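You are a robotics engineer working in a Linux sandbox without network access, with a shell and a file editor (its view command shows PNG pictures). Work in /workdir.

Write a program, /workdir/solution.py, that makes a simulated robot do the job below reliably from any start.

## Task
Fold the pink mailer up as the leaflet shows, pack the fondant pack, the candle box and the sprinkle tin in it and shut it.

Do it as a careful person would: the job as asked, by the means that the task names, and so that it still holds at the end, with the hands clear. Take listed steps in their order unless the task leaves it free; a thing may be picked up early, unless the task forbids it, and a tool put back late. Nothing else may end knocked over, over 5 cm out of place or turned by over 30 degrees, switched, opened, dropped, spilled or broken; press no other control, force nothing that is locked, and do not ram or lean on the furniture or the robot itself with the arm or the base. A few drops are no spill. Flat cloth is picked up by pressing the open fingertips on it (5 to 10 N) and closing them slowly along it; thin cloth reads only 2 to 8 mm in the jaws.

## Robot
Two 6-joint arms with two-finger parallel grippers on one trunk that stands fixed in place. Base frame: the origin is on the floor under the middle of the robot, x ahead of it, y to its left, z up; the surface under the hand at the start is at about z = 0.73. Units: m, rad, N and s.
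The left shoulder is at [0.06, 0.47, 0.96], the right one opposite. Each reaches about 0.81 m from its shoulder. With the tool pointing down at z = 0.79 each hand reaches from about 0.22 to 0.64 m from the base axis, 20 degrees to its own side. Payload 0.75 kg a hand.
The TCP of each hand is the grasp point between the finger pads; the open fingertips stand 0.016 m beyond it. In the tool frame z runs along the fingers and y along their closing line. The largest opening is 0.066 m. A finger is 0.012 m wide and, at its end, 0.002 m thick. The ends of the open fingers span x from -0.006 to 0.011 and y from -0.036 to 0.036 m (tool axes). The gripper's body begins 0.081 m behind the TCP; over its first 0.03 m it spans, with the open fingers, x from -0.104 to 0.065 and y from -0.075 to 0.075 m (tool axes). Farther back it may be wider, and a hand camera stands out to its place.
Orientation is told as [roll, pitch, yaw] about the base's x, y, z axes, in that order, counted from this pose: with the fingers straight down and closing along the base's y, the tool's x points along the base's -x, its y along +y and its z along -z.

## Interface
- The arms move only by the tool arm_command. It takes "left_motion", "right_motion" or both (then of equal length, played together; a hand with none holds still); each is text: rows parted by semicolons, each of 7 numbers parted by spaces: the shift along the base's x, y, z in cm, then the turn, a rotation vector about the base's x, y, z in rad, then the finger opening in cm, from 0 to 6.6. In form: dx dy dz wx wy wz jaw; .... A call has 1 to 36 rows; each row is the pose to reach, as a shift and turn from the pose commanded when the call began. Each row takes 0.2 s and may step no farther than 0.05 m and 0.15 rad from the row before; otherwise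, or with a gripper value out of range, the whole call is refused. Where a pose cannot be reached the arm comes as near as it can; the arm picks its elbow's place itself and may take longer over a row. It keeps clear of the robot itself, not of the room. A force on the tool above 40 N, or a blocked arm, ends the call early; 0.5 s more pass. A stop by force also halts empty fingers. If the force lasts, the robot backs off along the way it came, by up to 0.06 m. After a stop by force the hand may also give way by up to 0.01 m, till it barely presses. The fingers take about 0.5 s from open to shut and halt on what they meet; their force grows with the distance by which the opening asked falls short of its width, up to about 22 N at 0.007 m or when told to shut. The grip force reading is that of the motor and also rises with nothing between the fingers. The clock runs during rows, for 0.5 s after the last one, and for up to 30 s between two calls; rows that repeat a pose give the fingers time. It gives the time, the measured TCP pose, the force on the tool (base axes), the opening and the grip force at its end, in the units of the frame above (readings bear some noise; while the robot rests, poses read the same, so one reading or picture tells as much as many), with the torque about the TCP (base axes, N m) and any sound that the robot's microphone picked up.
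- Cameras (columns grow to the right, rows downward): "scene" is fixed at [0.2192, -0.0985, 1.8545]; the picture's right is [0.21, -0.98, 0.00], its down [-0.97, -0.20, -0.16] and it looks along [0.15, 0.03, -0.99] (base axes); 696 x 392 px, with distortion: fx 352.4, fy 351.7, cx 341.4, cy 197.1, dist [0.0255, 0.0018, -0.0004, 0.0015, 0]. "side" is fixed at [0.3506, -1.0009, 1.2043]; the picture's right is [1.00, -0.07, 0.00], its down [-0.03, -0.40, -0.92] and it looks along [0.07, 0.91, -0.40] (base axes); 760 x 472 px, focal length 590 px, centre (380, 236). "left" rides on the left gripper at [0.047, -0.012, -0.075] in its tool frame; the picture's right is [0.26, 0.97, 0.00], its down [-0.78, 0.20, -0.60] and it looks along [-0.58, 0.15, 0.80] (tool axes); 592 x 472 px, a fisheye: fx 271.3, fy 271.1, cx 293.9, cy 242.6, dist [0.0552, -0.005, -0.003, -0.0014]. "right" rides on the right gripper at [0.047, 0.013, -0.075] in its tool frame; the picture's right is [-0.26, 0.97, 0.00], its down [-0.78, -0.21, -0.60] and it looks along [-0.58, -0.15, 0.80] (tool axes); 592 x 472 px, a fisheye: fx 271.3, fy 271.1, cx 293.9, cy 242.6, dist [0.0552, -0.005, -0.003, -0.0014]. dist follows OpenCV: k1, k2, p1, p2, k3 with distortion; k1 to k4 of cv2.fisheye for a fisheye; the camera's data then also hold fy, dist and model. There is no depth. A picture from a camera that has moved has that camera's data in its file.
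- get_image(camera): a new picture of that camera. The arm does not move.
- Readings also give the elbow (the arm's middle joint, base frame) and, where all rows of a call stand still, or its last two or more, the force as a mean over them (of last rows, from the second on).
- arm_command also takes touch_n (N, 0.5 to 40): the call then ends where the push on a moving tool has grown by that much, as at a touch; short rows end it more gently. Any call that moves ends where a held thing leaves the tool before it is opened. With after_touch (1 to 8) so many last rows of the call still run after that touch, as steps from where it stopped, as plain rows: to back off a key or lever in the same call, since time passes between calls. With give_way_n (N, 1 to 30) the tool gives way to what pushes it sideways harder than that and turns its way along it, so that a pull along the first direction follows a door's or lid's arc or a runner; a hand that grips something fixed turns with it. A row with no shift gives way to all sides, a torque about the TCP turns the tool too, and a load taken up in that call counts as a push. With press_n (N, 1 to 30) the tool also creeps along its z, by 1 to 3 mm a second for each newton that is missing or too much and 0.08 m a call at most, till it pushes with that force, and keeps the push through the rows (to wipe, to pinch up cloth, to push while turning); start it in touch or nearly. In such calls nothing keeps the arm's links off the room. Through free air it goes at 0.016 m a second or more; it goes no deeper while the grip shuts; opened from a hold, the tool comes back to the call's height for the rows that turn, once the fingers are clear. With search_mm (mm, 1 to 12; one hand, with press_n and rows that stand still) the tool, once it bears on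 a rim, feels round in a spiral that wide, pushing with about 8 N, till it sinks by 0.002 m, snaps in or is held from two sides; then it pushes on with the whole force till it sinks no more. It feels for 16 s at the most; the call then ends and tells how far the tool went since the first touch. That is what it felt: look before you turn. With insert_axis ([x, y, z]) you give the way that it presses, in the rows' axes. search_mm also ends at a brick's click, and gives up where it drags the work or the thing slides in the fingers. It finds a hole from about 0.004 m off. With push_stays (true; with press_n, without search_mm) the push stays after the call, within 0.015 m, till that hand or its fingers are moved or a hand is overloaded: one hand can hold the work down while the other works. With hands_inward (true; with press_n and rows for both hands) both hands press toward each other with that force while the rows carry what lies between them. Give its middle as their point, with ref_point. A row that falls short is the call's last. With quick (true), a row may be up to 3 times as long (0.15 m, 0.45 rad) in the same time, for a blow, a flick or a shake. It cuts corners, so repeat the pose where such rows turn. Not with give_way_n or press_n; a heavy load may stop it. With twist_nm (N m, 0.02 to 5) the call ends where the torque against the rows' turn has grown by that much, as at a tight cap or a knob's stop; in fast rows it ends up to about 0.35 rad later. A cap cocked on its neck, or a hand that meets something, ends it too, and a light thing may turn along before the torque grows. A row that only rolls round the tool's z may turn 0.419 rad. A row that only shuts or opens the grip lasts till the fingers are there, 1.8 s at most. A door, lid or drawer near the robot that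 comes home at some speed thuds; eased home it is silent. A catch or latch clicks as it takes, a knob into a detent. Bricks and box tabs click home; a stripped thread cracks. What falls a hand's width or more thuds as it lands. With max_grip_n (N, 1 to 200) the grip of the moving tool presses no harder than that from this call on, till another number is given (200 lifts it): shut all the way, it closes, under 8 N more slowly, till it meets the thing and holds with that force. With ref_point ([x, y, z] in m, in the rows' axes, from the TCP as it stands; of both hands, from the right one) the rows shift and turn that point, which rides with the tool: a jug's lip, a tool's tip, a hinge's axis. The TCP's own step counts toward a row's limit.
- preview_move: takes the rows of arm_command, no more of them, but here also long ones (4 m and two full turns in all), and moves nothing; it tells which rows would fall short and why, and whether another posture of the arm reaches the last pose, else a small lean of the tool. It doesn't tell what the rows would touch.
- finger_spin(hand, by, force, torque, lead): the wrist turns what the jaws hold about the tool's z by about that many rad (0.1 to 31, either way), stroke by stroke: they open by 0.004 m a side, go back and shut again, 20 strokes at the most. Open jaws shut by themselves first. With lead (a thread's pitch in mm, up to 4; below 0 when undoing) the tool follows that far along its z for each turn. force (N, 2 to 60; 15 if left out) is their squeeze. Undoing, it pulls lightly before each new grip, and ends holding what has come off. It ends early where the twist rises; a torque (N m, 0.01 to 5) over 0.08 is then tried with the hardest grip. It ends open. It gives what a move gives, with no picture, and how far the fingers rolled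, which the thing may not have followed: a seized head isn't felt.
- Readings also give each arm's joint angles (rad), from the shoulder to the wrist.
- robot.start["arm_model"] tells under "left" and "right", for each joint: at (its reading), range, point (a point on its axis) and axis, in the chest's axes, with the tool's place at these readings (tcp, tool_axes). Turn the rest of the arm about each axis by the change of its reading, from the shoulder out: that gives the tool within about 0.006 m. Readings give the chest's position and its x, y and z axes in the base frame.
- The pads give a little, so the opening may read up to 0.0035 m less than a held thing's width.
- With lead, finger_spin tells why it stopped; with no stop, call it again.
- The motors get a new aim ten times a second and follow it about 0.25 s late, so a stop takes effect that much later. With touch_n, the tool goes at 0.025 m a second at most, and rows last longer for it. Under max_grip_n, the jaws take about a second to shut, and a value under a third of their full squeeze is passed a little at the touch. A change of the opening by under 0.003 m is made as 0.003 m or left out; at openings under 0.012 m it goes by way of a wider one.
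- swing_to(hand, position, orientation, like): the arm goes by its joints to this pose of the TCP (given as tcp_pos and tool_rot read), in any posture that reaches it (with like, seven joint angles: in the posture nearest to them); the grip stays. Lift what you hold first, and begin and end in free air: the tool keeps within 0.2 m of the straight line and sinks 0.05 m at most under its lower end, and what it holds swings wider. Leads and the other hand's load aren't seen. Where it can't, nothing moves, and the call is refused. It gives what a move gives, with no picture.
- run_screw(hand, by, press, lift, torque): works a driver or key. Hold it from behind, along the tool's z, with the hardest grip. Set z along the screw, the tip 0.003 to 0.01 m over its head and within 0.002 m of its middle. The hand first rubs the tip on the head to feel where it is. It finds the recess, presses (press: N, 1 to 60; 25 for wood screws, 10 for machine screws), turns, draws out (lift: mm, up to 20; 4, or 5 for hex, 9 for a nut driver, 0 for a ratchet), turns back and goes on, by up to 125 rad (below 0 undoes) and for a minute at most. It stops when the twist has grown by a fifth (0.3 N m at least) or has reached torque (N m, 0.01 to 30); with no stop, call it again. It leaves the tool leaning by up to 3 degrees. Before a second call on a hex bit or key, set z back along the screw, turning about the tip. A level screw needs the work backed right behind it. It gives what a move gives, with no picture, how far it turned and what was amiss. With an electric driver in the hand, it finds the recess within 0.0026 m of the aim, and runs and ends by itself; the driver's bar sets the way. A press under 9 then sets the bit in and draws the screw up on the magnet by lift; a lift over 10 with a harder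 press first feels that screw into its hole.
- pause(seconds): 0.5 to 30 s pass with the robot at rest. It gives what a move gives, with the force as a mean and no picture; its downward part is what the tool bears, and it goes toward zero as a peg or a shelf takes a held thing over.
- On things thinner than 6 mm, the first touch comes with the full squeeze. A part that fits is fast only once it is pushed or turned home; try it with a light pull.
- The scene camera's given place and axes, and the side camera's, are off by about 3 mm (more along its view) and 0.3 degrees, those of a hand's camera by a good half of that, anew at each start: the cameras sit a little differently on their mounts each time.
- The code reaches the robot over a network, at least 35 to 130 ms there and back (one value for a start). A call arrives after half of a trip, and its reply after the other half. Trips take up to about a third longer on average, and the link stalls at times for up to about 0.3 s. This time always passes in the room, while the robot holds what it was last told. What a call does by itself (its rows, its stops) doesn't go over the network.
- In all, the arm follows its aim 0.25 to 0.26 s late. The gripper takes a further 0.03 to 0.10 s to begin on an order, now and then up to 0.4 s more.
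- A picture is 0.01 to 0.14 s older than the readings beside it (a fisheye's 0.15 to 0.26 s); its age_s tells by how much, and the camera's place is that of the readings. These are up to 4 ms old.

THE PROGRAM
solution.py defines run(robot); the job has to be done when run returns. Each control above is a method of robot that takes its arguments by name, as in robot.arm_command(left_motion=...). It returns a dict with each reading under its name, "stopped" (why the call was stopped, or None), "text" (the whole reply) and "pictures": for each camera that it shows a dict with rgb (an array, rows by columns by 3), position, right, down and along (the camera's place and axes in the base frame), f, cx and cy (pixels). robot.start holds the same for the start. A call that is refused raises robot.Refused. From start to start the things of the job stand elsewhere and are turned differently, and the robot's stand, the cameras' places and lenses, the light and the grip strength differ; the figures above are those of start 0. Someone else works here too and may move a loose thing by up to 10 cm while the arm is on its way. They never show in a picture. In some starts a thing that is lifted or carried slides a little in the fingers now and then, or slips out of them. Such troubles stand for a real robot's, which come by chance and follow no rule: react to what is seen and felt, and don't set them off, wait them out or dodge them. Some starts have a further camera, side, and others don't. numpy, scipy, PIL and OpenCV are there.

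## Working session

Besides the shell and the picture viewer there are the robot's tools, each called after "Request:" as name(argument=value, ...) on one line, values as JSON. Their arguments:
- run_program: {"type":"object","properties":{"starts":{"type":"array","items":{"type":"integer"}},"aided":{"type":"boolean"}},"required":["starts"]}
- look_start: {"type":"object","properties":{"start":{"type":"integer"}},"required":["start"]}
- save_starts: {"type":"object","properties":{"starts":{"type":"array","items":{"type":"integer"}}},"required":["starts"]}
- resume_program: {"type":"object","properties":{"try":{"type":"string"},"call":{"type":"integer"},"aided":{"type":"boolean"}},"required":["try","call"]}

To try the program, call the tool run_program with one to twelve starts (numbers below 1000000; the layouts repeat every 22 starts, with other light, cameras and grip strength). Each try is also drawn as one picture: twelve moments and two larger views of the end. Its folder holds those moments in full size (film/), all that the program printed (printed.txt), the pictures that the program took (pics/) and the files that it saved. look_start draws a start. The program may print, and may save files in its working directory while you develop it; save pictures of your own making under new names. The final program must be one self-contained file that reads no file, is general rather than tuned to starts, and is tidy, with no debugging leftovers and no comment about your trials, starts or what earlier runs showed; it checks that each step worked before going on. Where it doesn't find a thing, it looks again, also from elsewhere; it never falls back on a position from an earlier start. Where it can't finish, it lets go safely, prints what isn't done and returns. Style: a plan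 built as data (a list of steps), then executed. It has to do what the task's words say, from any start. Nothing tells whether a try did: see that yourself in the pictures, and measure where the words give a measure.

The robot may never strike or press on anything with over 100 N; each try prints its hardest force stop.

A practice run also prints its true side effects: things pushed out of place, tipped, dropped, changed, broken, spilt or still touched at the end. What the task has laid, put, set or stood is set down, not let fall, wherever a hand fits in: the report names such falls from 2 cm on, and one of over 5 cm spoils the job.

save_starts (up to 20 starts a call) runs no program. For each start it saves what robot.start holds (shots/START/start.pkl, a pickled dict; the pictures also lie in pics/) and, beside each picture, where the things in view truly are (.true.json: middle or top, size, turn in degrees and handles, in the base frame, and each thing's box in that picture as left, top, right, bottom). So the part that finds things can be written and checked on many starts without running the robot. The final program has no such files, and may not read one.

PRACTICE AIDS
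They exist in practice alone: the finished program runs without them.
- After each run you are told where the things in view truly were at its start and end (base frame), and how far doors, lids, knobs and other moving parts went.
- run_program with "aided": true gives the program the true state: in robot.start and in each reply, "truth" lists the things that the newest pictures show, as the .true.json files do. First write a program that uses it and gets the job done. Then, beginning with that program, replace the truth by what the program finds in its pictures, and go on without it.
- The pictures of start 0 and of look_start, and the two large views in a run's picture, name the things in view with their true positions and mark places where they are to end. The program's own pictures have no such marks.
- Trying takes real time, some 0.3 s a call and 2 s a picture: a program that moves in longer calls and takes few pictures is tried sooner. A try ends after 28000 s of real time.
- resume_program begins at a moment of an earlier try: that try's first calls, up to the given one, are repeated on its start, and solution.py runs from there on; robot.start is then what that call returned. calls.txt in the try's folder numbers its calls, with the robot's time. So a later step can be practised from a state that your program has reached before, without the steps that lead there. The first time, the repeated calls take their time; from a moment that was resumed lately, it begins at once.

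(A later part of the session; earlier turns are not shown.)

```bash
cd /workdir; cat src/p4.py
```

```text
# ---------------------------------------------------------------- the job

SIDES = {'left': 1, 'right': -1}
ENDS = {'back': 1, 'front': -1}
RIDGE = 0.089                                   # how far out a fingertip rests on a finished side wall
PARKED = {'left': pose(vec(0.27, 0.22, 0.93), W, -U, OPEN), 'right': pose(vec(0.27, -0.5, 0.93), W, -U, OPEN)}
LOOKOUTS = [pose(vec(x, y, 1.0), W, -U, OPEN) for x, y in ((0.33, 0.22), (0.33, 0.05), (0.42, 0.3), (0.28, -0.02))]
EAR_STROKES = {         # the hand's azimuth, tilt and roll, the tip's height and its gap to the ear, at 0, 60 and 148 degrees
    'right back ear': ((11, 0, -11), (52, 55, 62), (225, 212, 176), (0.02, 0.022, 0.027), (0.007, 0.003, 0.004)),
    'left back ear': ((8, 11, -14), (54, 51, 60), (220, 207, 182), (0.013, 0.017, 0.024), (0.008, 0.003, 0.005)),
    'right front ear': ((8, 8, 0), (40, 40, 42), (25, 10, -5), (0.015, 0.022, 0.028), (0.007, 0.003, 0.004)),
    'left front ear': ((8, 8, 0), (40, 40, 42), (25, 10, -5), (0.015, 0.022, 0.028), (0.007, 0.003, 0.004))}
WALL_STATES = [         # the angles of a side wall's three creases, from flat to rolled over
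    (0, 0, 15), (15, 0, 15), (30, 0, 15), (44, 0, 17), (32, 25, 18), (46, 25, 18), (48, 48, 21), (55, 55, 45), (60, 55, 65),
    (75, 60, 85), (90, 76, 104)]
SWIVELS = {             # the edge to push, the way to push it and the point that the blank then turns about
    'left': (vec(0.27, -0.078, 0), V, vec(-0.044, 0, 0)), 'right': (vec(0.056, -0.215, 0), -U, vec(0.06, 0.105, 0))}


def ramp(x, *knots):
    """Linear interpolation through (x, value) knots."""
    return np.interp(x, *zip(*knots))


def wall_creases(side):
    return side + ' outer', side + ' top', side + ' inner'


def require(condition, trouble, kind=Failed):
    if not condition:
        raise kind(trouble)


class Job:
    """What the robot can do to the mailer and the goods. Poses are in the mailer's frame; a place is x, y and yaw."""

    def __init__(self, robot):
        self.rig = Rig(robot)
        self.tracker = self.rig.tracker
        self.holding = None                     # the hold that keeps the mailer still
        self.at_work = ('back',)                # the creases that were last worked on
        self.locked = set()                     # the creases that a finished side wall keeps still
        self.presses = Counter()                # how often each side wall has been pressed home
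        self.board = None
        self.goods = {}                         # where each good was last seen
        self.packed = {}                        # from where to where each packed good lies along v, and its top
        self.carried = None                     # the hand, the good in it and the pose that it was taken in

    @property
    def place(self):
        return self.tracker.x[[0, 1, 3]]

    def placed(self, p, place=None):
        x, y, yaw = self.place if place is None else place
        rot = turn(W, yaw)
        return Pose(vec(x, y, TABLE) + rot @ p.tip, rot @ p.rot, p.jaw, rot @ p.push)

    def local(self, p):
        x, y, yaw = self.place
        rot = turn(W, -yaw)
        return Pose(rot @ (p.tip - vec(x, y, TABLE)), rot @ p.rot, p.jaw, rot @ p.push)

    def spot(self, panel, u, v, w=0.0, folds=None):
        """Where a point of the flat blank is with the creases as they are, or as given."""
        x = self.tracker.x.copy()
        x[:6] = 0, 0, HALF, 0, 0, 0
        for name, degrees in (folds or {}).items():
            x[BLANK.index[name]] = degrees * DEG
        rots, shifts, _ = BLANK.place(x)
        k = BLANK.names.index(panel)
        return rots[k] @ vec(u, v, w) + shifts[k]

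    def go(self, hand, *poses, **options):
        self.rig.move(hand, [self.placed(p) for p in poses], **options)

    def press(self, hand, *poses, **options):
        """Goes through poses that push hard, and again less hard if that is too much for the robot."""
        for share in (1, 0.85, 0.7):
            with suppress(Overloaded):
                return self.go(hand, *(p._replace(push=share * p.push) for p in poses), **options)
        raise Failed('the %s hand meets too much force' % hand)

    def travel(self, hand, p):
        self.rig.travel(hand, self.placed(p))

    def shift(self, hand, by, **options):
        """Lets off any push and moves by so much."""
        p = self.local(self.rig.goal(hand))._replace(push=ZERO)
        self.go(hand, p, moved(p, by), **options)

    def park(self, *hands):
        for hand in hands:
            if apart(self.rig.goal(hand), PARKED[hand])[0] > 0.02:
                self.rig.travel(hand, PARKED[hand])

    def wait(self, seconds):
        self.rig.call('pause', seconds=seconds)

    def back_out(self, hand):
        """Lets go of anything and draws the hand back along its fingers."""
        arm = self.rig.arms[hand]
        arm.rest_on_readings()
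        with suppress(Failed):
            self.rig.anchor(hand, 0.002)
        if self.carried and hand == self.carried[0]:
            self.put_back()
        p = self.rig.goal(hand)._replace(jaw=max(arm.gap, 0.028))
        if p.tip[2] < 0.92:
            self.rig.move(hand, [p] * 3 + [moved(p, 0.02 * W - 0.075 * p.rot[:, 2])], pace=0.015, max_grip_n=200)

    def withdraw(self):
        """Takes both hands away from wherever they are, the one that holds the mailer last."""
        hands = sorted(HANDS, key=lambda hand: self.holding is not None and hand == self.holding.hand)
        self.holding = None
        for hand in hands * 3:
            with suppress(Failed):
                if apart(self.rig.where(hand), PARKED[hand])[0] > 0.03:
                    with suppress(Failed):
                        self.back_out(hand)
                    self.park(hand)
                    self.rig.anchor(hand, 0.002)

    def recover(self):
        """After trouble, takes the hands away and sees anew where the mailer is and how it is folded."""
        self.withdraw()
        before = self.tracker.x.copy(), self.tracker.cov.copy()
        self.find_mailer()
        before[0][[0, 1, 3]] = self.place
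        self.tracker.x, self.tracker.cov = before
        self.tracker.loosen(0.01, 3)
        self.surround()
        self.refit(self.pictures())
        self.park(*HANDS)

    # ------------------------------------------------------------ looking

    def find_mailer(self, swing=45):
        """Finds the mailer afresh, with the hands parked."""
        views = self.pictures()
        for lookout in (None, *LOOKOUTS):
            if lookout:
                self.rig.travel('left', lookout)
                views[:2] = self.rig.view('scene'), self.rig.view('left')
            self.tracker.search(views[0], swing)
            fit = self.tracker.update(views[0])
            if fit.hits > max(40, fit.misses):
                self.tracker.update(*views[1:])
                return
        raise Failed('the mailer is not to be seen')

    def surround(self):
        """Brings each hand to where it sees the whole mailer from its side."""
        for hand in HANDS:
            sides = (turn(W, azimuth * DEG) @ V * SIDES[hand] for azimuth in (0, 15, -15))
            choices = ((hand, pose(vec(*self.place[:2], TABLE + 0.17) + 0.28 * out, lean(out, 78), W, OPEN)) for out in sides)
            self.rig.travel(*max(choices, key=self.rig.ease))

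    def pictures(self):
        return [self.rig.view(camera) for camera in ('scene', *HANDS)]

    def assume(self, panels, state):
        for panel, degrees in zip(panels, state):
            self.tracker.expect(panel, degrees, 5)

    def refit(self, views):
        """Seeks the mailer, and the angle of each crease that is free to move, afresh."""
        def vary(panels=(), state=()):
            tracker.x[BLANK.size:], tracker.cov = errors, cov.copy()
            tracker.loosen(0.006, 2, set(sum(groups, ())) - self.locked, 3)
            self.assume(panels, state)

        def search():
            vary()
            tracker.search(views[0])

        tracker = self.tracker
        errors, cov = tracker.x[BLANK.size:].copy(), tracker.cov.copy()
        groups = dict.fromkeys([self.at_work, ('back',), ('lid',), ('tuck',), ('front',), ('left wing',), ('right wing',)])
        for _ in range(2):
            fit = tracker.choose(views, [vary, search])
            for panels in filter(self.locked.isdisjoint, groups):
                states = WALL_STATES if len(panels) > 1 else np.arange(0, 105, 13)[:, None]
                fit = tracker.choose(views, [vary, *(partial(vary, panels, state) for state in states)])
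            if fit.good:
                break

    def doubt_state(self, before):
        """Fits everything afresh, from a state of the tracker. The mailer has to be about where it was."""
        self.tracker.x, self.tracker.cov = before
        place = self.place
        self.refit(self.pictures())
        require(np.all(abs(self.place - place) < (0.015, 0.015, 6 * DEG)), 'the mailer is not where it was')

    def look(self, *cameras):
        """Takes in new pictures. The mailer has to be about where and as it was."""
        before = self.tracker.x, self.tracker.cov
        fit = self.tracker.update(*(self.rig.view(camera) for camera in cameras))
        if fit.misses > max(fit.hits, 20):
            self.doubt_state(before)
            require(np.all(abs(self.tracker.x - before[0])[6:BLANK.size] < 20 * DEG), 'the mailer is not folded as it was')
        return fit

    def angles(self, panels):
        return vec(*map(self.tracker.angle, panels))

    def bending(self, *panels):
        """Notes that creases are about to be worked on, and gives their angles."""
        self.at_work = panels
        return self.angles(panels)

    def measure(self, panels, *expected):
        """Looks how far creases are bent that should have come to rest at about these angles."""
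        others = WALL_STATES if len(panels) > 1 else np.arange(expected[0] + 12, 0, -12)[:, None]
        self.assume(panels, expected)
        before = self.tracker.x, self.tracker.cov
        if not self.tracker.choose(self.pictures(), [partial(self.assume, panels, state) for state in (expected, *others)]).good:
            self.doubt_state(before)
        return self.angles(panels)

    def support(self, x, y):
        """The height of what a good rests on at a point outside the mailer."""
        if self.board is None:
            return TABLE + BOARD[2]
        offset = turn(W, -self.board[2])[:2, :2] @ (vec(x, y) - self.board[:2])
        return TABLE + BOARD[2] * np.all(abs(offset) < BOARD[:2])

    def sight(self, view, name):
        place = self.tracker.sight(view, GOODS[name], TABLE + BOARD[2] + GOODS_HEIGHT)
        return None if place is None else self.tracker.sight(view, GOODS[name], self.support(*place[:2]) + GOODS_HEIGHT)

    def find_goods(self, *names):
        missing = list(names)
        for lookout in (None, *LOOKOUTS):
            if lookout:
                self.rig.travel('left', lookout)
            for camera in ('scene', 'left', 'right'):
                view = self.rig.view(camera)
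                seen = {name: self.sight(view, name) for name in missing}
                self.goods.update({name: place for name, place in seen.items() if place is not None})
                missing = [name for name in missing if seen[name] is None]
                if not missing:
                    return self.note_obstacles()
        raise Failed('the %s is not to be seen' % missing[0])

    def note_obstacles(self, held=None):
        self.rig.obstacles = [block(vec(x, y, TABLE), (GOODS[name].length / 2, GOODS[name].width / 2, 0.026), yaw)
                              for name, (x, y, yaw) in self.goods.items() if name not in self.packed and name != held]

    def survey(self):
        """Finds the mailer, the goods and the board that they lie on in a row."""
        self.withdraw()
        for hand in HANDS:
            self.tracker.calibrate(self.rig.view(hand))
        self.find_mailer(180)
        self.find_goods(*GOODS)
        row = np.array(list(self.goods.values()))[:, :2]
        across = np.linalg.svd(row - row.mean(0))[2][1]
        self.board = vec(*row.mean(0), math.atan2(across[1], across[0]))

    # ------------------------------------------------------------ holding the mailer

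    def press_on(self, hand, point, wrist, eye, jaw, force, brace=ZERO):
        """Pins the mailer to the table under the fingertips. brace is a level push against the other hand's to come."""
        touch = pose(point + 0.005 * math.sqrt(1 - wrist[2] ** 2) * W, wrist, eye, jaw)
        self.travel(hand, moved(touch, 0.05 * (W + wrist)))
        self.look(hand)
        self.go(hand, moved(touch, 0.014 * W), free=True, stay=1)
        self.press(hand, touch, touch._replace(push=-force * W), touch._replace(push=brace - force * W), pace=0.008)
        self.tracker.loosen(0.002, 0.7)

    def let_go(self, hand):
        self.shift(hand, 0.05 * (W - self.local(self.rig.goal(hand)).rot[:, 2]))

    def hold_flap(self, hand, u, v, tilt, azimuth=15, brace=0):
        towards = turn(W, azimuth * DEG - self.place[2] / 2) @ V
        self.press_on(hand, vec(u, v, 2 * HALF), lean(towards, tilt), towards, 0.05, 17, brace * U)

    def hold_ridge(self, hand, side, u, tilt, jaw, force):
        """Leans on a finished side wall from outside, so squarely on its top that the lid and its flaps pass."""
        out, aim = SIDES[side] * V, RIDGE
        for _ in range(4):
            self.press_on(hand, vec(u, aim * out[1], 0.0745), lean(out, tilt), W, jaw, force)
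            self.look(hand)
            off = self.local(self.rig.where(hand)).tip @ out - RIDGE
            if -0.002 < off < 0.0035:
                return
            self.shift(hand, 0.02 * W)
            aim -= np.clip(0.7 * off, -0.003, 0.003)
        raise Failed('the fingers do not come to rest on the %s wall' % side)

    def hold_back_wall(self, hand):
        """Pinches the back wall by its left corner, sets it upright and presses it to the table."""
        def astride(v, w):
            return moved(grip, vec(w / math.tan(self.tracker.angle('back') * DEG), v, w) - grip.tip * (0, 1, 1))._replace(jaw=OPEN)

        grip = pose(vec(0.058, 0.078, 0.066), lean(V, 78), -W)
        self.travel(hand, astride(0.165, 0.086))
        self.look(hand)
        self.go(hand, astride(0.165, 0.086), astride(0.078, 0.066), pace=0.02, stay=1, free=True)
        self.go(hand, grip._replace(jaw=0.012), grip, pace=0.004, stay=3)
        self.go(hand, grip._replace(push=-7 * W), stay=1)
        self.tracker.loosen(0.004, 3)
        require(self.measure(['back'], 90)[0] > 83, 'the back wall is not held upright')

    def let_go_of_back_wall(self, hand):
        grip = self.local(self.rig.goal(hand))._replace(push=ZERO)
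        self.go(hand, grip, grip._replace(jaw=0.04), stay=2)
        self.shift(hand, 0.08 * V + 0.03 * W, pace=0.02)
        if self.tracker.angle('right outer') < 80:
            self.tracker.expect('back', 78, 5)
< truncated lines 313-546 >
...turn self.on_inner_wall(side, angles, 0.012, 30, 0, push, clear)

        now = self.bending(*wall_creases(side))
        first = at(now, clear=0.02)
        self.travel('right', moved(first, 0.06 * SIDES[side] * V))
        self.look('right')
        self.go('right', first, free=True, stay=1)
        self.rig.trim('right')
        self.go('right', *(at((d, now[1] + 5, now[2] + 5), (-1.5, 0)) for d in np.linspace(now[0], 89, 6)), pace=0.006)
        self.go('right', at((89, 20, 30), (-4, -3)), at((89, 45, 32), (-3, -6)), pace=0.002, stay=1)
        self.probe()
        self.go('right', at((88, 80, 34), (0, -9)), pace=0.002, stay=1)
        self.wait(8)
        self.go('right', at((88, 70, 30)), at((80, 50, 22), clear=0.004), at((50, 40, 20), clear=0.015), pace=0.005)
        self.tracker.loosen(0.003, 1.5)
        self.shift('right', 0.04 * SIDES[side] * V + 0.02 * W, stay=2)
        self.measure(wall_creases(side), 48, 48, 21)

    def roll_wall_over(self, side):
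        """Pushes the inner wall over with one finger, squeezes it to the outer one and presses its tabs home."""
        def at(angles, clear=0.0):
            reach, tilt, jaw = (np.interp(sum(angles), (182, 207, 225, 270), row) for row in
                                ((0.047, 0.051, 0.057, 0.057), (30, 24, 12, 0), (OPEN, OPEN, 0.057, 0.046)))
            return self.on_inner_wall(side, angles, reach, tilt, jaw, ZERO, clear)

        out, clicks = SIDES[side] * V, self.rig.clicks
        now = self.bending(*wall_creases(side))
        first = at(now, 0.015)
        self.travel('right', moved(first, -ramp(now.sum(), (160, 0.025), (240, 0.08)) * first.rot[:, 2]))
        self.look('right')
        rising = [(d, now[1] + 5, now[2] + 5) for d in np.linspace(now[0], 87, 4)] if now[1:].sum() < 110 else []
        self.go('right', first, *map(at, rising), pace=0.012)
        pinch = pose(vec(-0.018, 0.09 * out[1], 0.017), W, U)
        rolling = [a for a in ((87, 70, 25), (87, 78, 42), (88, 82, 55)) if sum(a[1:]) > now[1:].sum() + 10]
        self.go('right', *map(at, rolling), moved(pinch, -0.012 * out - 0.002 * W)._replace(jaw=0.042), pace=0.006)
        self.go('right', moved(pinch, -0.005 * out)._replace(jaw=0.024), moved(pinch, 0.004 * W), stay=2, pace=0.002)
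        self.probe()
        low = moved(pinch, -0.004 * W)
        self.press('right', pinch, low._replace(push=-16 * W), stay=3)
        self.probe()
        self.go('right', low, stay=1)
        ridge = pose(self.local(self.rig.where('right')).tip * (1, 1, 0) + 0.077 * W - 0.0015 * out, W, U, 0.004)
        above = moved(ridge, 0.018 * W)
        self.go('right', low._replace(jaw=0.03), stay=3)
        self.go('right', above._replace(jaw=0.03), stay=1, free=True)
        if self.rig.clicks < clicks + 2:
            self.go('right', above, moved(ridge, 0.007 * W), pace=0.004, stay=2)
            self.rig.trim('right')
            self.press('right', ridge, ridge._replace(push=-22 * W), pace=0.004, stay=3)
            self.probe()
            self.go('right', ridge, above)
        self.shift('right', vec(-0.025, 0, 0.03), stay=1)
        self.tracker.loosen(0.003, 1.5)
        self.wait(2)
        clicked, bent = self.rig.clicks > clicks, self.measure(wall_creases(side), 90, 84, 96).sum()
        require(bent > (205 if clicked else 235), 'the %s wall sprang open again' % side, Missed)
        self.presses[side] += 1
        require(clicked or self.presses[side] > 2, 'the tabs of the %s wall were not heard to click home' % side, Missed)
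        creases = (*wall_creases(side), side + ' front ear', side + ' back ear', 'front', 'back')
        self.locked.update(creases)
        for panel, degrees in zip(creases, (90, 86, 94, 90, 90, 88, 90)):
            self.tracker.expect(panel, degrees, 1.5)

    # ------------------------------------------------------------ the goods

    def grips(self, name, place=None):
        """The ways to take a good by its long sides, leaning along it: the hand, its grip, the pose above and that over the box."""
        good, (x, y, yaw) = GOODS[name], self.goods[name]
        tip, over_box = vec(x, y, self.support(x, y) + 0.0025), self.placed(self.way_into_box(name)[0], place)
        for hand in HANDS:
            shoulder = self.rig.arms[hand].chain.points[1] - tip
            angles = yaw + vec(0, 180, 8, -8, 188, 172) * DEG
            if good.length == good.width:
                angles = math.atan2(shoulder[1], shoulder[0]) + vec(35, -35, 15, -15, 80, -80) * DEG
            for angle in angles:
                grip = pose(tip, lean(turn(W, angle) @ U, good.lean), W, OPEN)
                yield hand, grip, moved(grip, 0.06 * W - 0.01 * grip.rot[:, 2]), over_box

    def pick(self, name):
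        """Takes a good up, following it if it is moved on the way."""
        rig, planned = self.rig, self.goods[name]
        self.find_goods(name)
        for _ in range(5):
            hand, grip, above, _ = choice = max(self.grips(name), key=rig.ease)
            require(rig.ease(choice) > 0.005 or np.linalg.norm(self.goods[name][:2] - planned[:2]) < 0.015,
                    'the %s has been moved out of easy reach' % name, Missed)
            self.park(other(hand))
            rig.travel(hand, above)
            expected, seen = self.goods[name], self.sight(rig.view(hand), name)
            if seen is None:
                self.park(hand)
                self.find_goods(name)
                continue
            self.goods[name] = seen
            self.note_obstacles()
            if np.linalg.norm(seen[:2] - expected[:2]) < 0.015:
                break
        else:
            raise Failed('the %s does not stay where it is seen' % name)
        grip = min((p for h, p, *_ in self.grips(name) if h == hand), key=lambda p: apart(p, grip)[1])
        rig.move(hand, [moved(grip, 0.028 * W)], pace=0.015, stay=2, free=True)
        seen = self.sight(rig.view(hand), name)
        require(seen is None or np.linalg.norm(seen[:2] - grip.tip[:2]) < 0.007, 'the %s has been moved' % name)
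        rig.move(hand, [grip, grip._replace(push=-3 * W)], pace=0.008, stay=2)
        rise = rig.where(hand).tip[2] - grip.tip[2]
        require(rise < 0.011, 'a finger came down on the %s' % name)
        grip = moved(grip, (rise + 0.003) * W)
        rig.move(hand, [grip], stay=1)
        rig.move(hand, [grip._replace(jaw=0)], stay=6, max_grip_n=4.5)
        self.probe(hand)
        along = grip.rot.T @ unit(grip.rot[:, 2] * (1, 1, 0))
        rig.arms[hand].load = np.array([(*(TIP + k * (GOODS[name].length - 0.03) / 2 * along), 0.018) for k in (-1, 0, 1)])
        self.carried = hand, name, grip._replace(jaw=0)
        self.note_obstacles(name)
        rig.move(hand, [moved(rig.goal(hand), 0.05 * W)], pace=0.015)
        require(self.has_load(), 'the %s is not in the hand' % name)

    def has_load(self):
        hand, name, _ = self.carried
        return abs(self.rig.arms[hand].gap - GOODS[name].width) < 0.008

    def set_down(self, down):
        """Lowers the carried good from above till it rests, lets go and rises again."""
        hand, name, _ = self.carried
        above, free = self.rig.goal(hand), down._replace(jaw=GOODS[name].width + 0.006)
        self.rig.move(hand, [moved(down, 0.045 * W), moved(down, 0.012 * W)], pace=0.015, stay=1, free=True)
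        self.rig.move(hand, [down._replace(push=-1.5 * W)], pace=0.004, stay=2)
        self.probe(hand)
        self.rig.move(hand, [free], stay=3, max_grip_n=200)
        self.carried, self.rig.arms[hand].load = None, np.zeros((0, 4))
        self.rig.move(hand, [moved(free, 0.03 * W), above._replace(jaw=OPEN)], pace=0.015, stay=2)

    def put_back(self):
        """Returns the carried good to where it was taken, unless it has been lost."""
        hand, _, grip = self.carried
        if self.has_load():
            self.rig.move(hand, [moved(self.rig.goal(hand), 0.03 * W)], pace=0.015)
            self.rig.travel(hand, moved(grip, 0.06 * W))
            self.set_down(grip)
        else:
            self.rig.move(hand, [self.rig.goal(hand)._replace(jaw=0.03)], stay=1, max_grip_n=200)
            self.carried, self.rig.arms[hand].load = None, np.zeros((0, 4))

    def free_spot(self, good):
        """The v and w where a good can rest in the box: on the floor clear of the lid's wings, or else on the others."""
        reach = good.width / 2 + 0.011
        for v in (-0.031, 0.031, -0.039, 0.039, -0.047, 0.047):
            if all(v + reach < low or v - reach > high for low, high, _ in self.packed.values()):
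                return v, 2 * HALF
        lows, highs, tops = zip(*self.packed.values())
        return (min(lows) + max(highs)) / 2, max(tops)

    def way_into_box(self, name):
        """The hand's poses with a good over the box and resting in it."""
        good = GOODS[name]
        v, rest = self.free_spot(good)
        down = pose(vec(min(0.018, 0.0485 - good.length / 2), v, rest + 0.0055), lean(-U, good.lean), W)
        return moved(down, (0.1 - down.tip[2]) * W - 0.012 * U), down

    def shows_in_box(self, name, camera):
        """Whether a good shows in the box. If so, it is noted as packed."""
        top = self.free_spot(GOODS[name])[1] + GOODS_HEIGHT
        points = (self.tracker.patch(self.rig.view(camera), GOODS[name], TABLE + top) - self.place[:2]) @ turn(W, self.place[2])[:2, :2]
        inside = points[np.all(abs(points) < (0.059, 0.087), 1)]
        if len(inside) > max(40, 0.7 * np.sum(np.linalg.norm(points, axis=1) < 0.15)):
            self.packed[name] = *np.percentile(inside[:, 1], (1, 99)), top
            self.note_obstacles()
        return name in self.packed

    def pack(self, name):
        self.park(*HANDS)
        if self.shows_in_box(name, 'scene'):
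            return
        self.pick(name)
        hand, (over_box, down) = self.carried[0], self.way_into_box(name)
        self.travel(hand, over_box)
        require(self.has_load(), 'the %s slipped out of the hand' % name)
        self.look(hand)
        self.set_down(self.placed(down))
        self.tracker.loosen(0.002, 1)
        self.look(hand)
        require(self.shows_in_box(name, hand), 'the %s does not show in the box' % name)

    # ------------------------------------------------------------ the lid

    def crease_tuck(self, hand):
        """Pinches the tuck flap by its side and swings it over."""
        def at(degrees, jaw=0.0, depth=0.018):
            point, beyond = (self.spot('tuck', 0.2467 + r, (0.078 - depth) * out[1], 0, {'tuck': degrees}) for r in (0.046, 1))
            return self.tag(pose(point, out, beyond - point, jaw), tuck=degrees)

        out, now = SIDES[hand] * V, self.bending('tuck')[0]
        self.travel(hand, at(now, 0.03, -0.04))
        self.look(hand)
        self.go(hand, at(now, 0.03), pace=0.02, stay=1, free=True)
        self.go(hand, at(now), stay=2)
        self.go(hand, *(at(d) for d in np.linspace(now, 140, 15)), pace=0.008)
        self.wait(8)
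        self.go(hand, *(at(d) for d in np.linspace(140, 80, 7)), pace=0.012)
        self.go(hand, at(80, 0.025), stay=2)
        self.go(hand, at(80, 0.025, -0.05), pace=0.02, stay=1)
        self.tracker.loosen(0.003, 1.5, ('lid', hand + ' wing'), 4)
        self.measure(['tuck'], 77)

    def crease_wing(self, hand):
        """Pushes the wing next to the hand round, far enough that it springs back to square."""
        def at(degrees, clear=0.0):
            folds = {wing: degrees, 'lid': lid + (clear == 0) * ramp(degrees, (0, 0), (25, 5), (90, 0), (150, -5))}
            point, beyond = (self.spot(wing, 0.18, 0.132 * s, w, folds) for w in (-HALF - 0.003 - clear, 1))
            wrist = lean(turn(W, s * ramp(degrees, (0, -18), (60, 0), (150, 24)) * DEG) @ (s * V), 72)
            return self.tag(pose(point, wrist, W, 0, (clear == 0) * 2.5 * unit(beyond - point)), **folds)

        s, wing = SIDES[hand], hand + ' wing'
        now, lid = self.bending(wing)[0], self.tracker.angle('lid')
        start, to = at(now, 0.012), 156 if now < 70 else 164
        self.travel(hand, moved(start, -0.05 * start.rot[:, 2]))
        self.look(hand)
        self.go(hand, start, *(at(d) for d in np.linspace(now, to, 12)), pace=0.01)
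        self.wait(8)
        self.go(hand, *(at(d, 0.006) for d in np.linspace(to, 75, 6)), pace=0.012)
        self.tracker.loosen(0.003, 1.5, ['lid'], 4)
        self.shift(hand, 0.05 * s * V, stay=2)
        self.measure([wing], 94)

    def shut_lid(self):
        """Brings the lid down under one finger, while the other bends the tuck flap in to pass the front wall."""
        def at(lid, tuck, behind, ahead, clear=0.0):
            folds = {'lid': lid, 'tuck': tuck}
            back = self.spot('lid', 0.2467 - behind, -0.03, -HALF - clear, folds)
            front = self.spot('tuck', 0.2467 + ahead, -0.03, -HALF - clear, folds)
            return self.tag(pose((back + front) / 2, np.cross(back - front, V), -V, np.linalg.norm(back - front)), **folds)

        def on_lid(lid, behind, push):
            point = self.spot('lid', 0.2467 - behind, -0.03, -HALF, {'lid': lid})
            return self.tag(pose(point, W, -V, OPEN, -push * W, U), lid=lid, tuck=ramp(lid, (60, 105), (90, 90)))

        def push_along(poses, pace):
            while poses:
                with suppress(Slipped):             # the card is not gripped, so it may well leave a finger
                    return self.go('right', *poses, pace=pace, stay=1)
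                here = self.local(self.rig.where('right'))
                poses = poses[1 + np.argmin([apart(p, here)[0] for p in poses]):]

        lid, tuck = self.bending('lid')[0], self.tracker.angle('tuck')
        first = at(lid, tuck, 0.022, 0.04, 0.007) if lid < 70 else moved(on_lid(lid, 0.038, 0), 0.01 * W)
        self.travel('right', moved(first, -0.05 * first.rot[:, 2]))
        self.look('right')
        self.go('right', first, free=True, stay=1)
        self.rig.trim('right')
        if lid < 70:
            push_along([at(ramp(f, (0, lid), (1, 48)), ramp(f, (.2, tuck), (.9, 119)), ramp(f, (.2, .022), (.9, .034)),
                           ramp(f, (.2, .04), (.9, .034))) for f in np.linspace(0, 1, 9)], 0.006)
            self.probe()
            push_along([at(52, 119, 0.035, 0.0335), at(56, 119, 0.036, 0.033), at(62, 116.5, 0.037, 0.0315),
                        at(68, 114, 0.038, 0.03)], 0.004)
            self.probe()
        push_along([on_lid(max(lid, d), 0.037, push) for d, push in ((70, 2), (80, 3), (90, 4))], 0.004)
        self.go('right', on_lid(90, 0.037, 10), stay=2)
        self.wait(6)
        self.shift('right', 0.13 * W, pace=0.015, stay=1)
        self.wait(3)
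        self.tracker.expect('tuck', 88, 8)
        self.measure(['lid'], 90)

    def inspect(self):
        """Looks at the lid with nothing touching the box."""
        self.surround()
        self.measure(['lid'], 90)

    def probe(self, *_):
        pass

    def tag(self, p, **folds):
        return p
```

```bash
cd /workdir; sed -n 308,552p src/p4.py
```

```text
        grip = self.local(self.rig.goal(hand))._replace(push=ZERO)
        self.go(hand, grip, grip._replace(jaw=0.04), stay=2)
        self.shift(hand, 0.08 * V + 0.03 * W, pace=0.02)
        if self.tracker.angle('right outer') < 80:
            self.tracker.expect('back', 78, 5)

    # ------------------------------------------------------------ moving the mailer

    def slide(self, path, force, place):
        """Slides the right hand's fingertips along a level path, pressing down, which should bring the blank to a place."""
        self.rig.move('right', path, pace=0.008, stay=1, press_n=force, insert_axis=[0, 0, -1])
        self.tracker.x[[0, 1, 3]] = place
        self.let_go('right')
        self.rig.anchor('right')
        self.park('right')
        self.find_mailer()

    def drag(self, x, y):
        """Drags the blank under the fingertips, without turning it."""
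        place, (u, eye) = vec(x, y, self.place[2]), (0.095, -U) if self.tracker.angle('back') < 5 else (-0.008, U)
        self.press_on('right', vec(u, 0, 2 * HALF), lean(-U, 7), eye, 0.03, 4)
        held, way = self.rig.goal('right'), np.r_[place[:2] - self.place[:2], 0]
        self.slide([moved(held, f * way)._replace(push=held.push + 5 * unit(way)) for f in np.linspace(0, 1, 9)], 6, place)

    def swivel(self, place):
        """Turns the flat blank to a place by pushing one of its edges along the table."""
        def swung(point, angle):
            return pivot + turn(W, angle) @ (point - pivot)

        edge, way, pivot = SWIVELS['left' if place[2] > self.place[2] else 'right']
        start = place[:2] + ((turn(W, place[2]) - turn(W, self.place[2])) @ pivot)[:2]
        if np.linalg.norm(self.place[:2] - start) > 0.025:
            self.drag(*start)
        by, eye = place[2] - self.place[2], turn(W, -self.place[2]) @ -U
        self.press_on('right', edge - 0.016 * way, W, eye, 0, 2)
        path = [self.placed(pose(swung(edge - 0.004 * way, angle), W, eye, 0, -2 * W)) for angle in np.linspace(0, by, 9)]
        self.slide(path, 2, vec(*self.placed(pose(swung(ZERO, by), W, eye)).tip[:2], place[2]))

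    def carry(self, place):
        """Slides the box to a place by its front wall. It turns mostly where it is farthest from the goods."""
        def path(grip):
            shares = [(f * f if place[1] > start[1] else f * (2 - f), f) for f in np.linspace(0, 1, 13)]
            return [self.placed(moved(grip, lift * W + f * squaring), start + (g, g, f) * (place - start)) for g, f in shares]

        def roll(grip):
            q = chain.posture(path(grip)[0].tip - path(grip)[0].rot @ TIP, path(grip)[0].rot)
            rolls = []
            for p in path(grip) if q is not None else ():
                q = chain.inverse(p.tip - p.rot @ TIP, p.rot, q)
                rolls.append(abs(q[5]))
            return max(rolls, default=np.inf)

        start, chain = self.place, self.rig.arms['right'].chain
        lift = 0.006 if self.tracker.angle('right outer') > 80 else 0.003
        point = self.spot('front', -0.107, 0.025)
        squaring = self.spot('front', -0.107, 0.025, 0, {'front': 86}) - point      # the grip sets the wall upright
        grip = min((pose(point, lean(-U, 5), eye) for eye in (V, -V)), key=roll)
        self.travel('right', moved(grip, 0.06 * W)._replace(jaw=0.03))
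        self.look('right')
        self.go('right', grip._replace(jaw=0.03), stay=1, free=True)
        self.go('right', grip, stay=2)
        self.rig.move('right', path(grip), pace=0.015, stay=2)
        self.tracker.x[[0, 1, 3]] = place
        self.tracker.loosen(0.006, 4)
        self.tracker.expect('front', 86, 3)
        self.go('right', moved(grip, squaring), moved(grip, squaring)._replace(jaw=0.03), stay=2)
        self.shift('right', 0.08 * W, stay=1)
        self.look('right', 'scene')

    # ------------------------------------------------------------ front and back wall

    def raise_edge(self, panel, u, v, aside, at, push, to, dig=3):
        """Raises a panel by pushing one fingertip against its edge, towards the crease, and rising with it.

        The finger comes down by aside from the edge, with the force dig. at(point, degrees) is its pose, push(degrees) its force.
        """
        def step(degrees, share=1.0, lift=0.0):
            edge = self.spot(panel, u, v, -HALF, {panel: degrees})
            inward = unit(np.cross(np.cross(hinge - edge, axis), -axis))
            p = at(edge, degrees)
            force = share * push(degrees) * inward + lift * np.cross(inward, axis)
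            return self.tag(p._replace(tip=p.tip + depth * p.rot[:, 2], push=force), **{panel: degrees})

        _, hinge, axis, _ = BLANK.panels[panel]
        now = max(*self.bending(panel), 0)
        depth = np.clip(self.spot(panel, u, v, -HALF)[2], 0, 0.007)
        met = step(now, 0)
        start, beside = moved(met, aside), moved(met, -0.003 * unit(step(now).push * (1, 1, 0)))
        self.travel('right', moved(start, 0.07 * W))
        self.look('right')
        self.go('right', moved(start, (0.012 + depth) * W), free=True, stay=2)
        self.look('right')
        if depth < 0.007:
            self.go('right', start, start._replace(push=-7 * W), pace=0.004, stay=2)
            self.tracker.touch(self.rig.arms['right'], TIP + (at(ZERO, now).tip @ -met.rot), TABLE)
        self.go('right', moved(start, 0.006 * W), moved(beside, 0.006 * W), pace=0.004, stay=1, free=True)
        self.rig.trim('right')
        dig *= depth < 0.007
        self.go('right', beside._replace(push=-dig * W), pace=0.002, stay=2)
        self.go('right', step(now, 0.5, min(-1, 2 - dig)), pace=0.002, stay=1)
        self.go('right', step(now, 1, min(-1, 2 - dig)), stay=2)
        self.go('right', *(step(d, 1, min(3, (d - now) / 4)) for d in np.arange(now + 4, to + 2, 4)), pace=0.0035)
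        self.wait(6)
        self.go('right', step(0.8 * to, 0.8, 2), step(0.67 * to, 0.6, 1), step(0.55 * to, 0.3), pace=0.004)
        self.shift('right', 0.25 * aside + 0.03 * W, pace=0.01)
        self.tracker.loosen(0.005, 1.5)

    def lift_back_wall(self):
        """Lifts the wall by the top edge of its ear, from the gap between the ear and the wing."""
        def at(point, degrees):
            tilt, jaw = ramp(degrees, (25, 10), (65, -8)), ramp(degrees, (25, OPEN), (65, 0.045))
            return pose(point, lean(outward, tilt), np.cross(outward, W), jaw, finger=outward)

        outward = turn(W, -8 * DEG) @ U
        self.raise_edge('back', 0.1295, 0.103, vec(0.006, 0.013, 0), at, lambda d: ramp(d, (15, 15), (45, 10), (75, 6)), 62)
        self.tracker.loosen(0, 0, ('lid', 'left wing', 'left back ear'), 4)
        self.shift('right', vec(-0.01, -0.06, 0.06), stay=2)
        self.measure(['back'], 24)

    def crease_back_wall(self):
        """Folds the wall, by its lid, far enough over that it springs back to upright."""
        def at(degrees, clear=0.0):
            folds = {'back': degrees, 'lid': 0, 'tuck': 0}
            if degrees <= 105:
                point = self.spot('tuck', 0.314, 0.02, 0, folds) + vec(0.011 + clear, 0, -0.02)
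            else:
                point = self.spot('tuck', ramp(degrees, (108, 0.294), (128, 0.19), (140, 0.16)), 0.02, -0.005 - clear, folds)
            wrist = unit(lean(-U - V, ramp(degrees, (35, 27), (80, 0))) + ramp(degrees, (95, 0), (125, 0.35), (160, 0)) * U)
            return self.tag(pose(point, wrist, -U, 0, (clear == 0) * ramp(degrees, (120, 0), (140, -3)) * W), back=degrees)

        now = self.bending('back')[0] + 0.7 * self.tracker.angle('lid')
        first = at(now, 0.02)
        self.travel('right', moved(first, 0.05 * W))
        self.go('right', first, *(at(d) for d in np.linspace(now, 141, 20)), pace=0.02)
        self.wait(8)
        self.go('right', *(at(d, 0.015) for d in np.linspace(141, 72, 12)), pace=0.03)
        self.tracker.loosen(0.003, 1.5, ('lid', 'tuck'), 4)
        self.shift('right', 0.05 * W, stay=1)
        self.measure(['back'], 78)

    def lift_front_wall(self):
        def at(point, degrees):
            return pose(point, lean(-U, ramp(degrees, (20, 7), (80, 12))), V, ramp(degrees, (25, OPEN), (70, 0.02)), finger=-U)

        self.raise_edge('front', -0.132, 0.075, -0.007 * U, at, lambda d: ramp(d, (15, 13), (45, 9), (75, 6)), 80, dig=5)
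        self.shift('right', vec(0.01, -0.06, 0.03), stay=2)
        self.measure(['front'], 42)

    def crease_front_wall(self):
        def at(degrees, clear=0.0):
            if degrees <= 100:
                point = self.spot('front', -0.132, 0.035, 0, {'front': degrees}) + vec(-0.008 - clear, 0, -0.013)
            else:
                point = self.spot('front', -0.119, 0.035, -0.004 - clear, {'front': degrees})
            push = (clear == 0) * ramp(degrees, (120, 0), (140, -3)) * W
            return self.tag(pose(point, lean(-U, ramp(degrees, (60, 3), (130, 26))), -V, 0, push), front=degrees)

        now, = self.bending('front')
        first = at(now, 0.008)
        self.travel('right', first._replace(tip=first.tip * (1, 1, 0) + 0.12 * W))
        self.look('right')
        self.go('right', first, *(at(d) for d in np.linspace(now, 146, 11)), pace=0.012)
        self.wait(8)
        self.go('right', *(at(d, 0.008) for d in np.linspace(146, 80, 6)), pace=0.012)
        self.tracker.loosen(0.003, 1.5)
        self.shift('right', 0.07 * W, stay=1)
        self.measure(['front'], 85)

    # ------------------------------------------------------------ ears and side walls

    def crease_ear(self, side, end):
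        """Pushes an ear round, far enough that it springs back to square."""
        def at(degrees, clear=0.0):
            azimuth, tilt, roll, height, gap = (np.interp(degrees, (0, 60, 148), row) for row in EAR_STROKES[ear])
            out = turn(W, -s * t * azimuth * DEG) @ (s * V)
            folds = {ear: degrees, end: wall + loose * (clear == 0) * ramp(degrees, (0, 0), (25, 5), (70, 2), (148, -14))}
            point, beyond = (self.spot(ear, t * (0.059 + height), s * 0.135, w, folds) for w in (-HALF - gap - clear, 1))
            eye = turn(lean(out, tilt), -s * roll * DEG) @ np.cross(out, s * W)
            return self.tag(pose(point, lean(out, tilt), eye, 0, (clear == 0) * 2.5 * unit(beyond - point)), **folds)

        s, t, ear, wall = SIDES[side], ENDS[end], '%s %s ear' % (side, end), self.tracker.angle(end)
        now, loose = self.bending(ear)[0], side == 'right' and wall > 68
        start = at(now, 0.012)
        self.travel('right', moved(start, -0.05 * start.rot[:, 2]))
        self.look('right')
        self.go('right', start, *(at(d) for d in np.linspace(now, 152, 12)), pace=0.01)
        self.wait(8)
        wall -= 14 * loose
        self.go('right', *(at(d, 0.006) for d in np.linspace(152, 70, 6)), pace=0.012)
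        self.tracker.expect(end, wall, 2 + 4 * loose)
        self.tracker.loosen(0.003, 1.5, ('lid', side + ' wing'), 3)
        self.shift('right', -0.06 * at(70).rot[:, 2], stay=2)
        self.measure([ear], 93)

    def lift_inner_wall(self, side):
        def at(point, degrees):
            return pose(point, lean(out, ramp(degrees, (20, 7), (80, 15))), U, ramp(degrees, (25, OPEN), (70, 0.02)), finger=out)

        out, (outer, top, inner) = SIDES[side] * V, wall_creases(side)
        self.tracker.expect(inner, self.angles([top, inner]).sum(), 2)      # pictures hardly tell the two close creases apart
        self.tracker.expect(top, 0, 0.5)
        self.raise_edge(inner, -0.005, 0.2445 * out[1], 0.007 * out, at, lambda d: ramp(d, (15, 10), (45, 7), (75, 5)), 55)
        self.tracker.loosen(0, 0, [outer], 2)
        self.tracker.expect(top, 3, 1)
        self.shift('right', 0.03 * out + 0.03 * W, stay=2)
        self.measure([inner], 17)

    def raise_outer_wall(self, side):
        """Lifts the flap's far edge, gets under it and swings the whole flap up."""
        def at(degrees, clear=0.0):
            folds = {outer: degrees, inner: bent + 8 * (clear == 0)}
            slope = max(degrees + top + bent, 65)
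            point = self.spot(inner, -0.01, 0.2445 * out[1], -HALF, folds) - 0.016 * lean(out, 90 - slope) + (0.002 + clear) * out
            point[2] = max(point[2], 0.005)
            return self.tag(pose(point, lean(out - 0.3 * U, ramp(degrees, (20, 44), (60, 30))), U), **folds)

        out, outer, inner = SIDES[side] * V, side + ' outer', side + ' inner'
        now, top, bent = self.bending(*wall_creases(side))
        first = at(now, 0.015)
        self.travel('right', moved(first, 0.05 * W))
        self.look('right')
        self.go('right', first, free=True, stay=1)
        self.go('right', *(at(d) for d in np.linspace(now, 88, 10)), pace=0.01)
        self.wait(6)
        self.go('right', *(at(d, 0.008) for d in np.linspace(88, 45, 5)), pace=0.015)
        self.tracker.loosen(0.003, 1.5)
        self.shift('right', 0.055 * out, stay=2)
        self.measure(wall_creases(side), 44, top, bent + 2)

    def on_inner_wall(self, side, angles, reach, tilt, jaw, push=ZERO, clear=0.0):
        """The pose with the inside fingertip so far down the inner wall, for the angles of its three creases."""
        out, folds = SIDES[side] * V, dict(zip(wall_creases(side), angles))
        point = self.spot(side + ' inner', -0.018, (0.173 + reach) * out[1], -HALF - 0.002 - clear, folds)
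        return self.tag(pose(point, lean(out, tilt), U, jaw, push[0] * out + push[1] * W, -out), **folds)

    def crease_wall_top(self, side):
        """Bends the stiff crease at the top of the outer wall, pressing just beyond it."""
        def at(angles, push=ZERO, clear=0.0):
            return self.on_inner_wall(side, angles, 0.012, 30, 0, push, clear)

        now = self.bending(*wall_creases(side))
        first = at(now, clear=0.02)
        self.travel('right', moved(first, 0.06 * SIDES[side] * V))
        self.look('right')
        self.go('right', first, free=True, stay=1)
```

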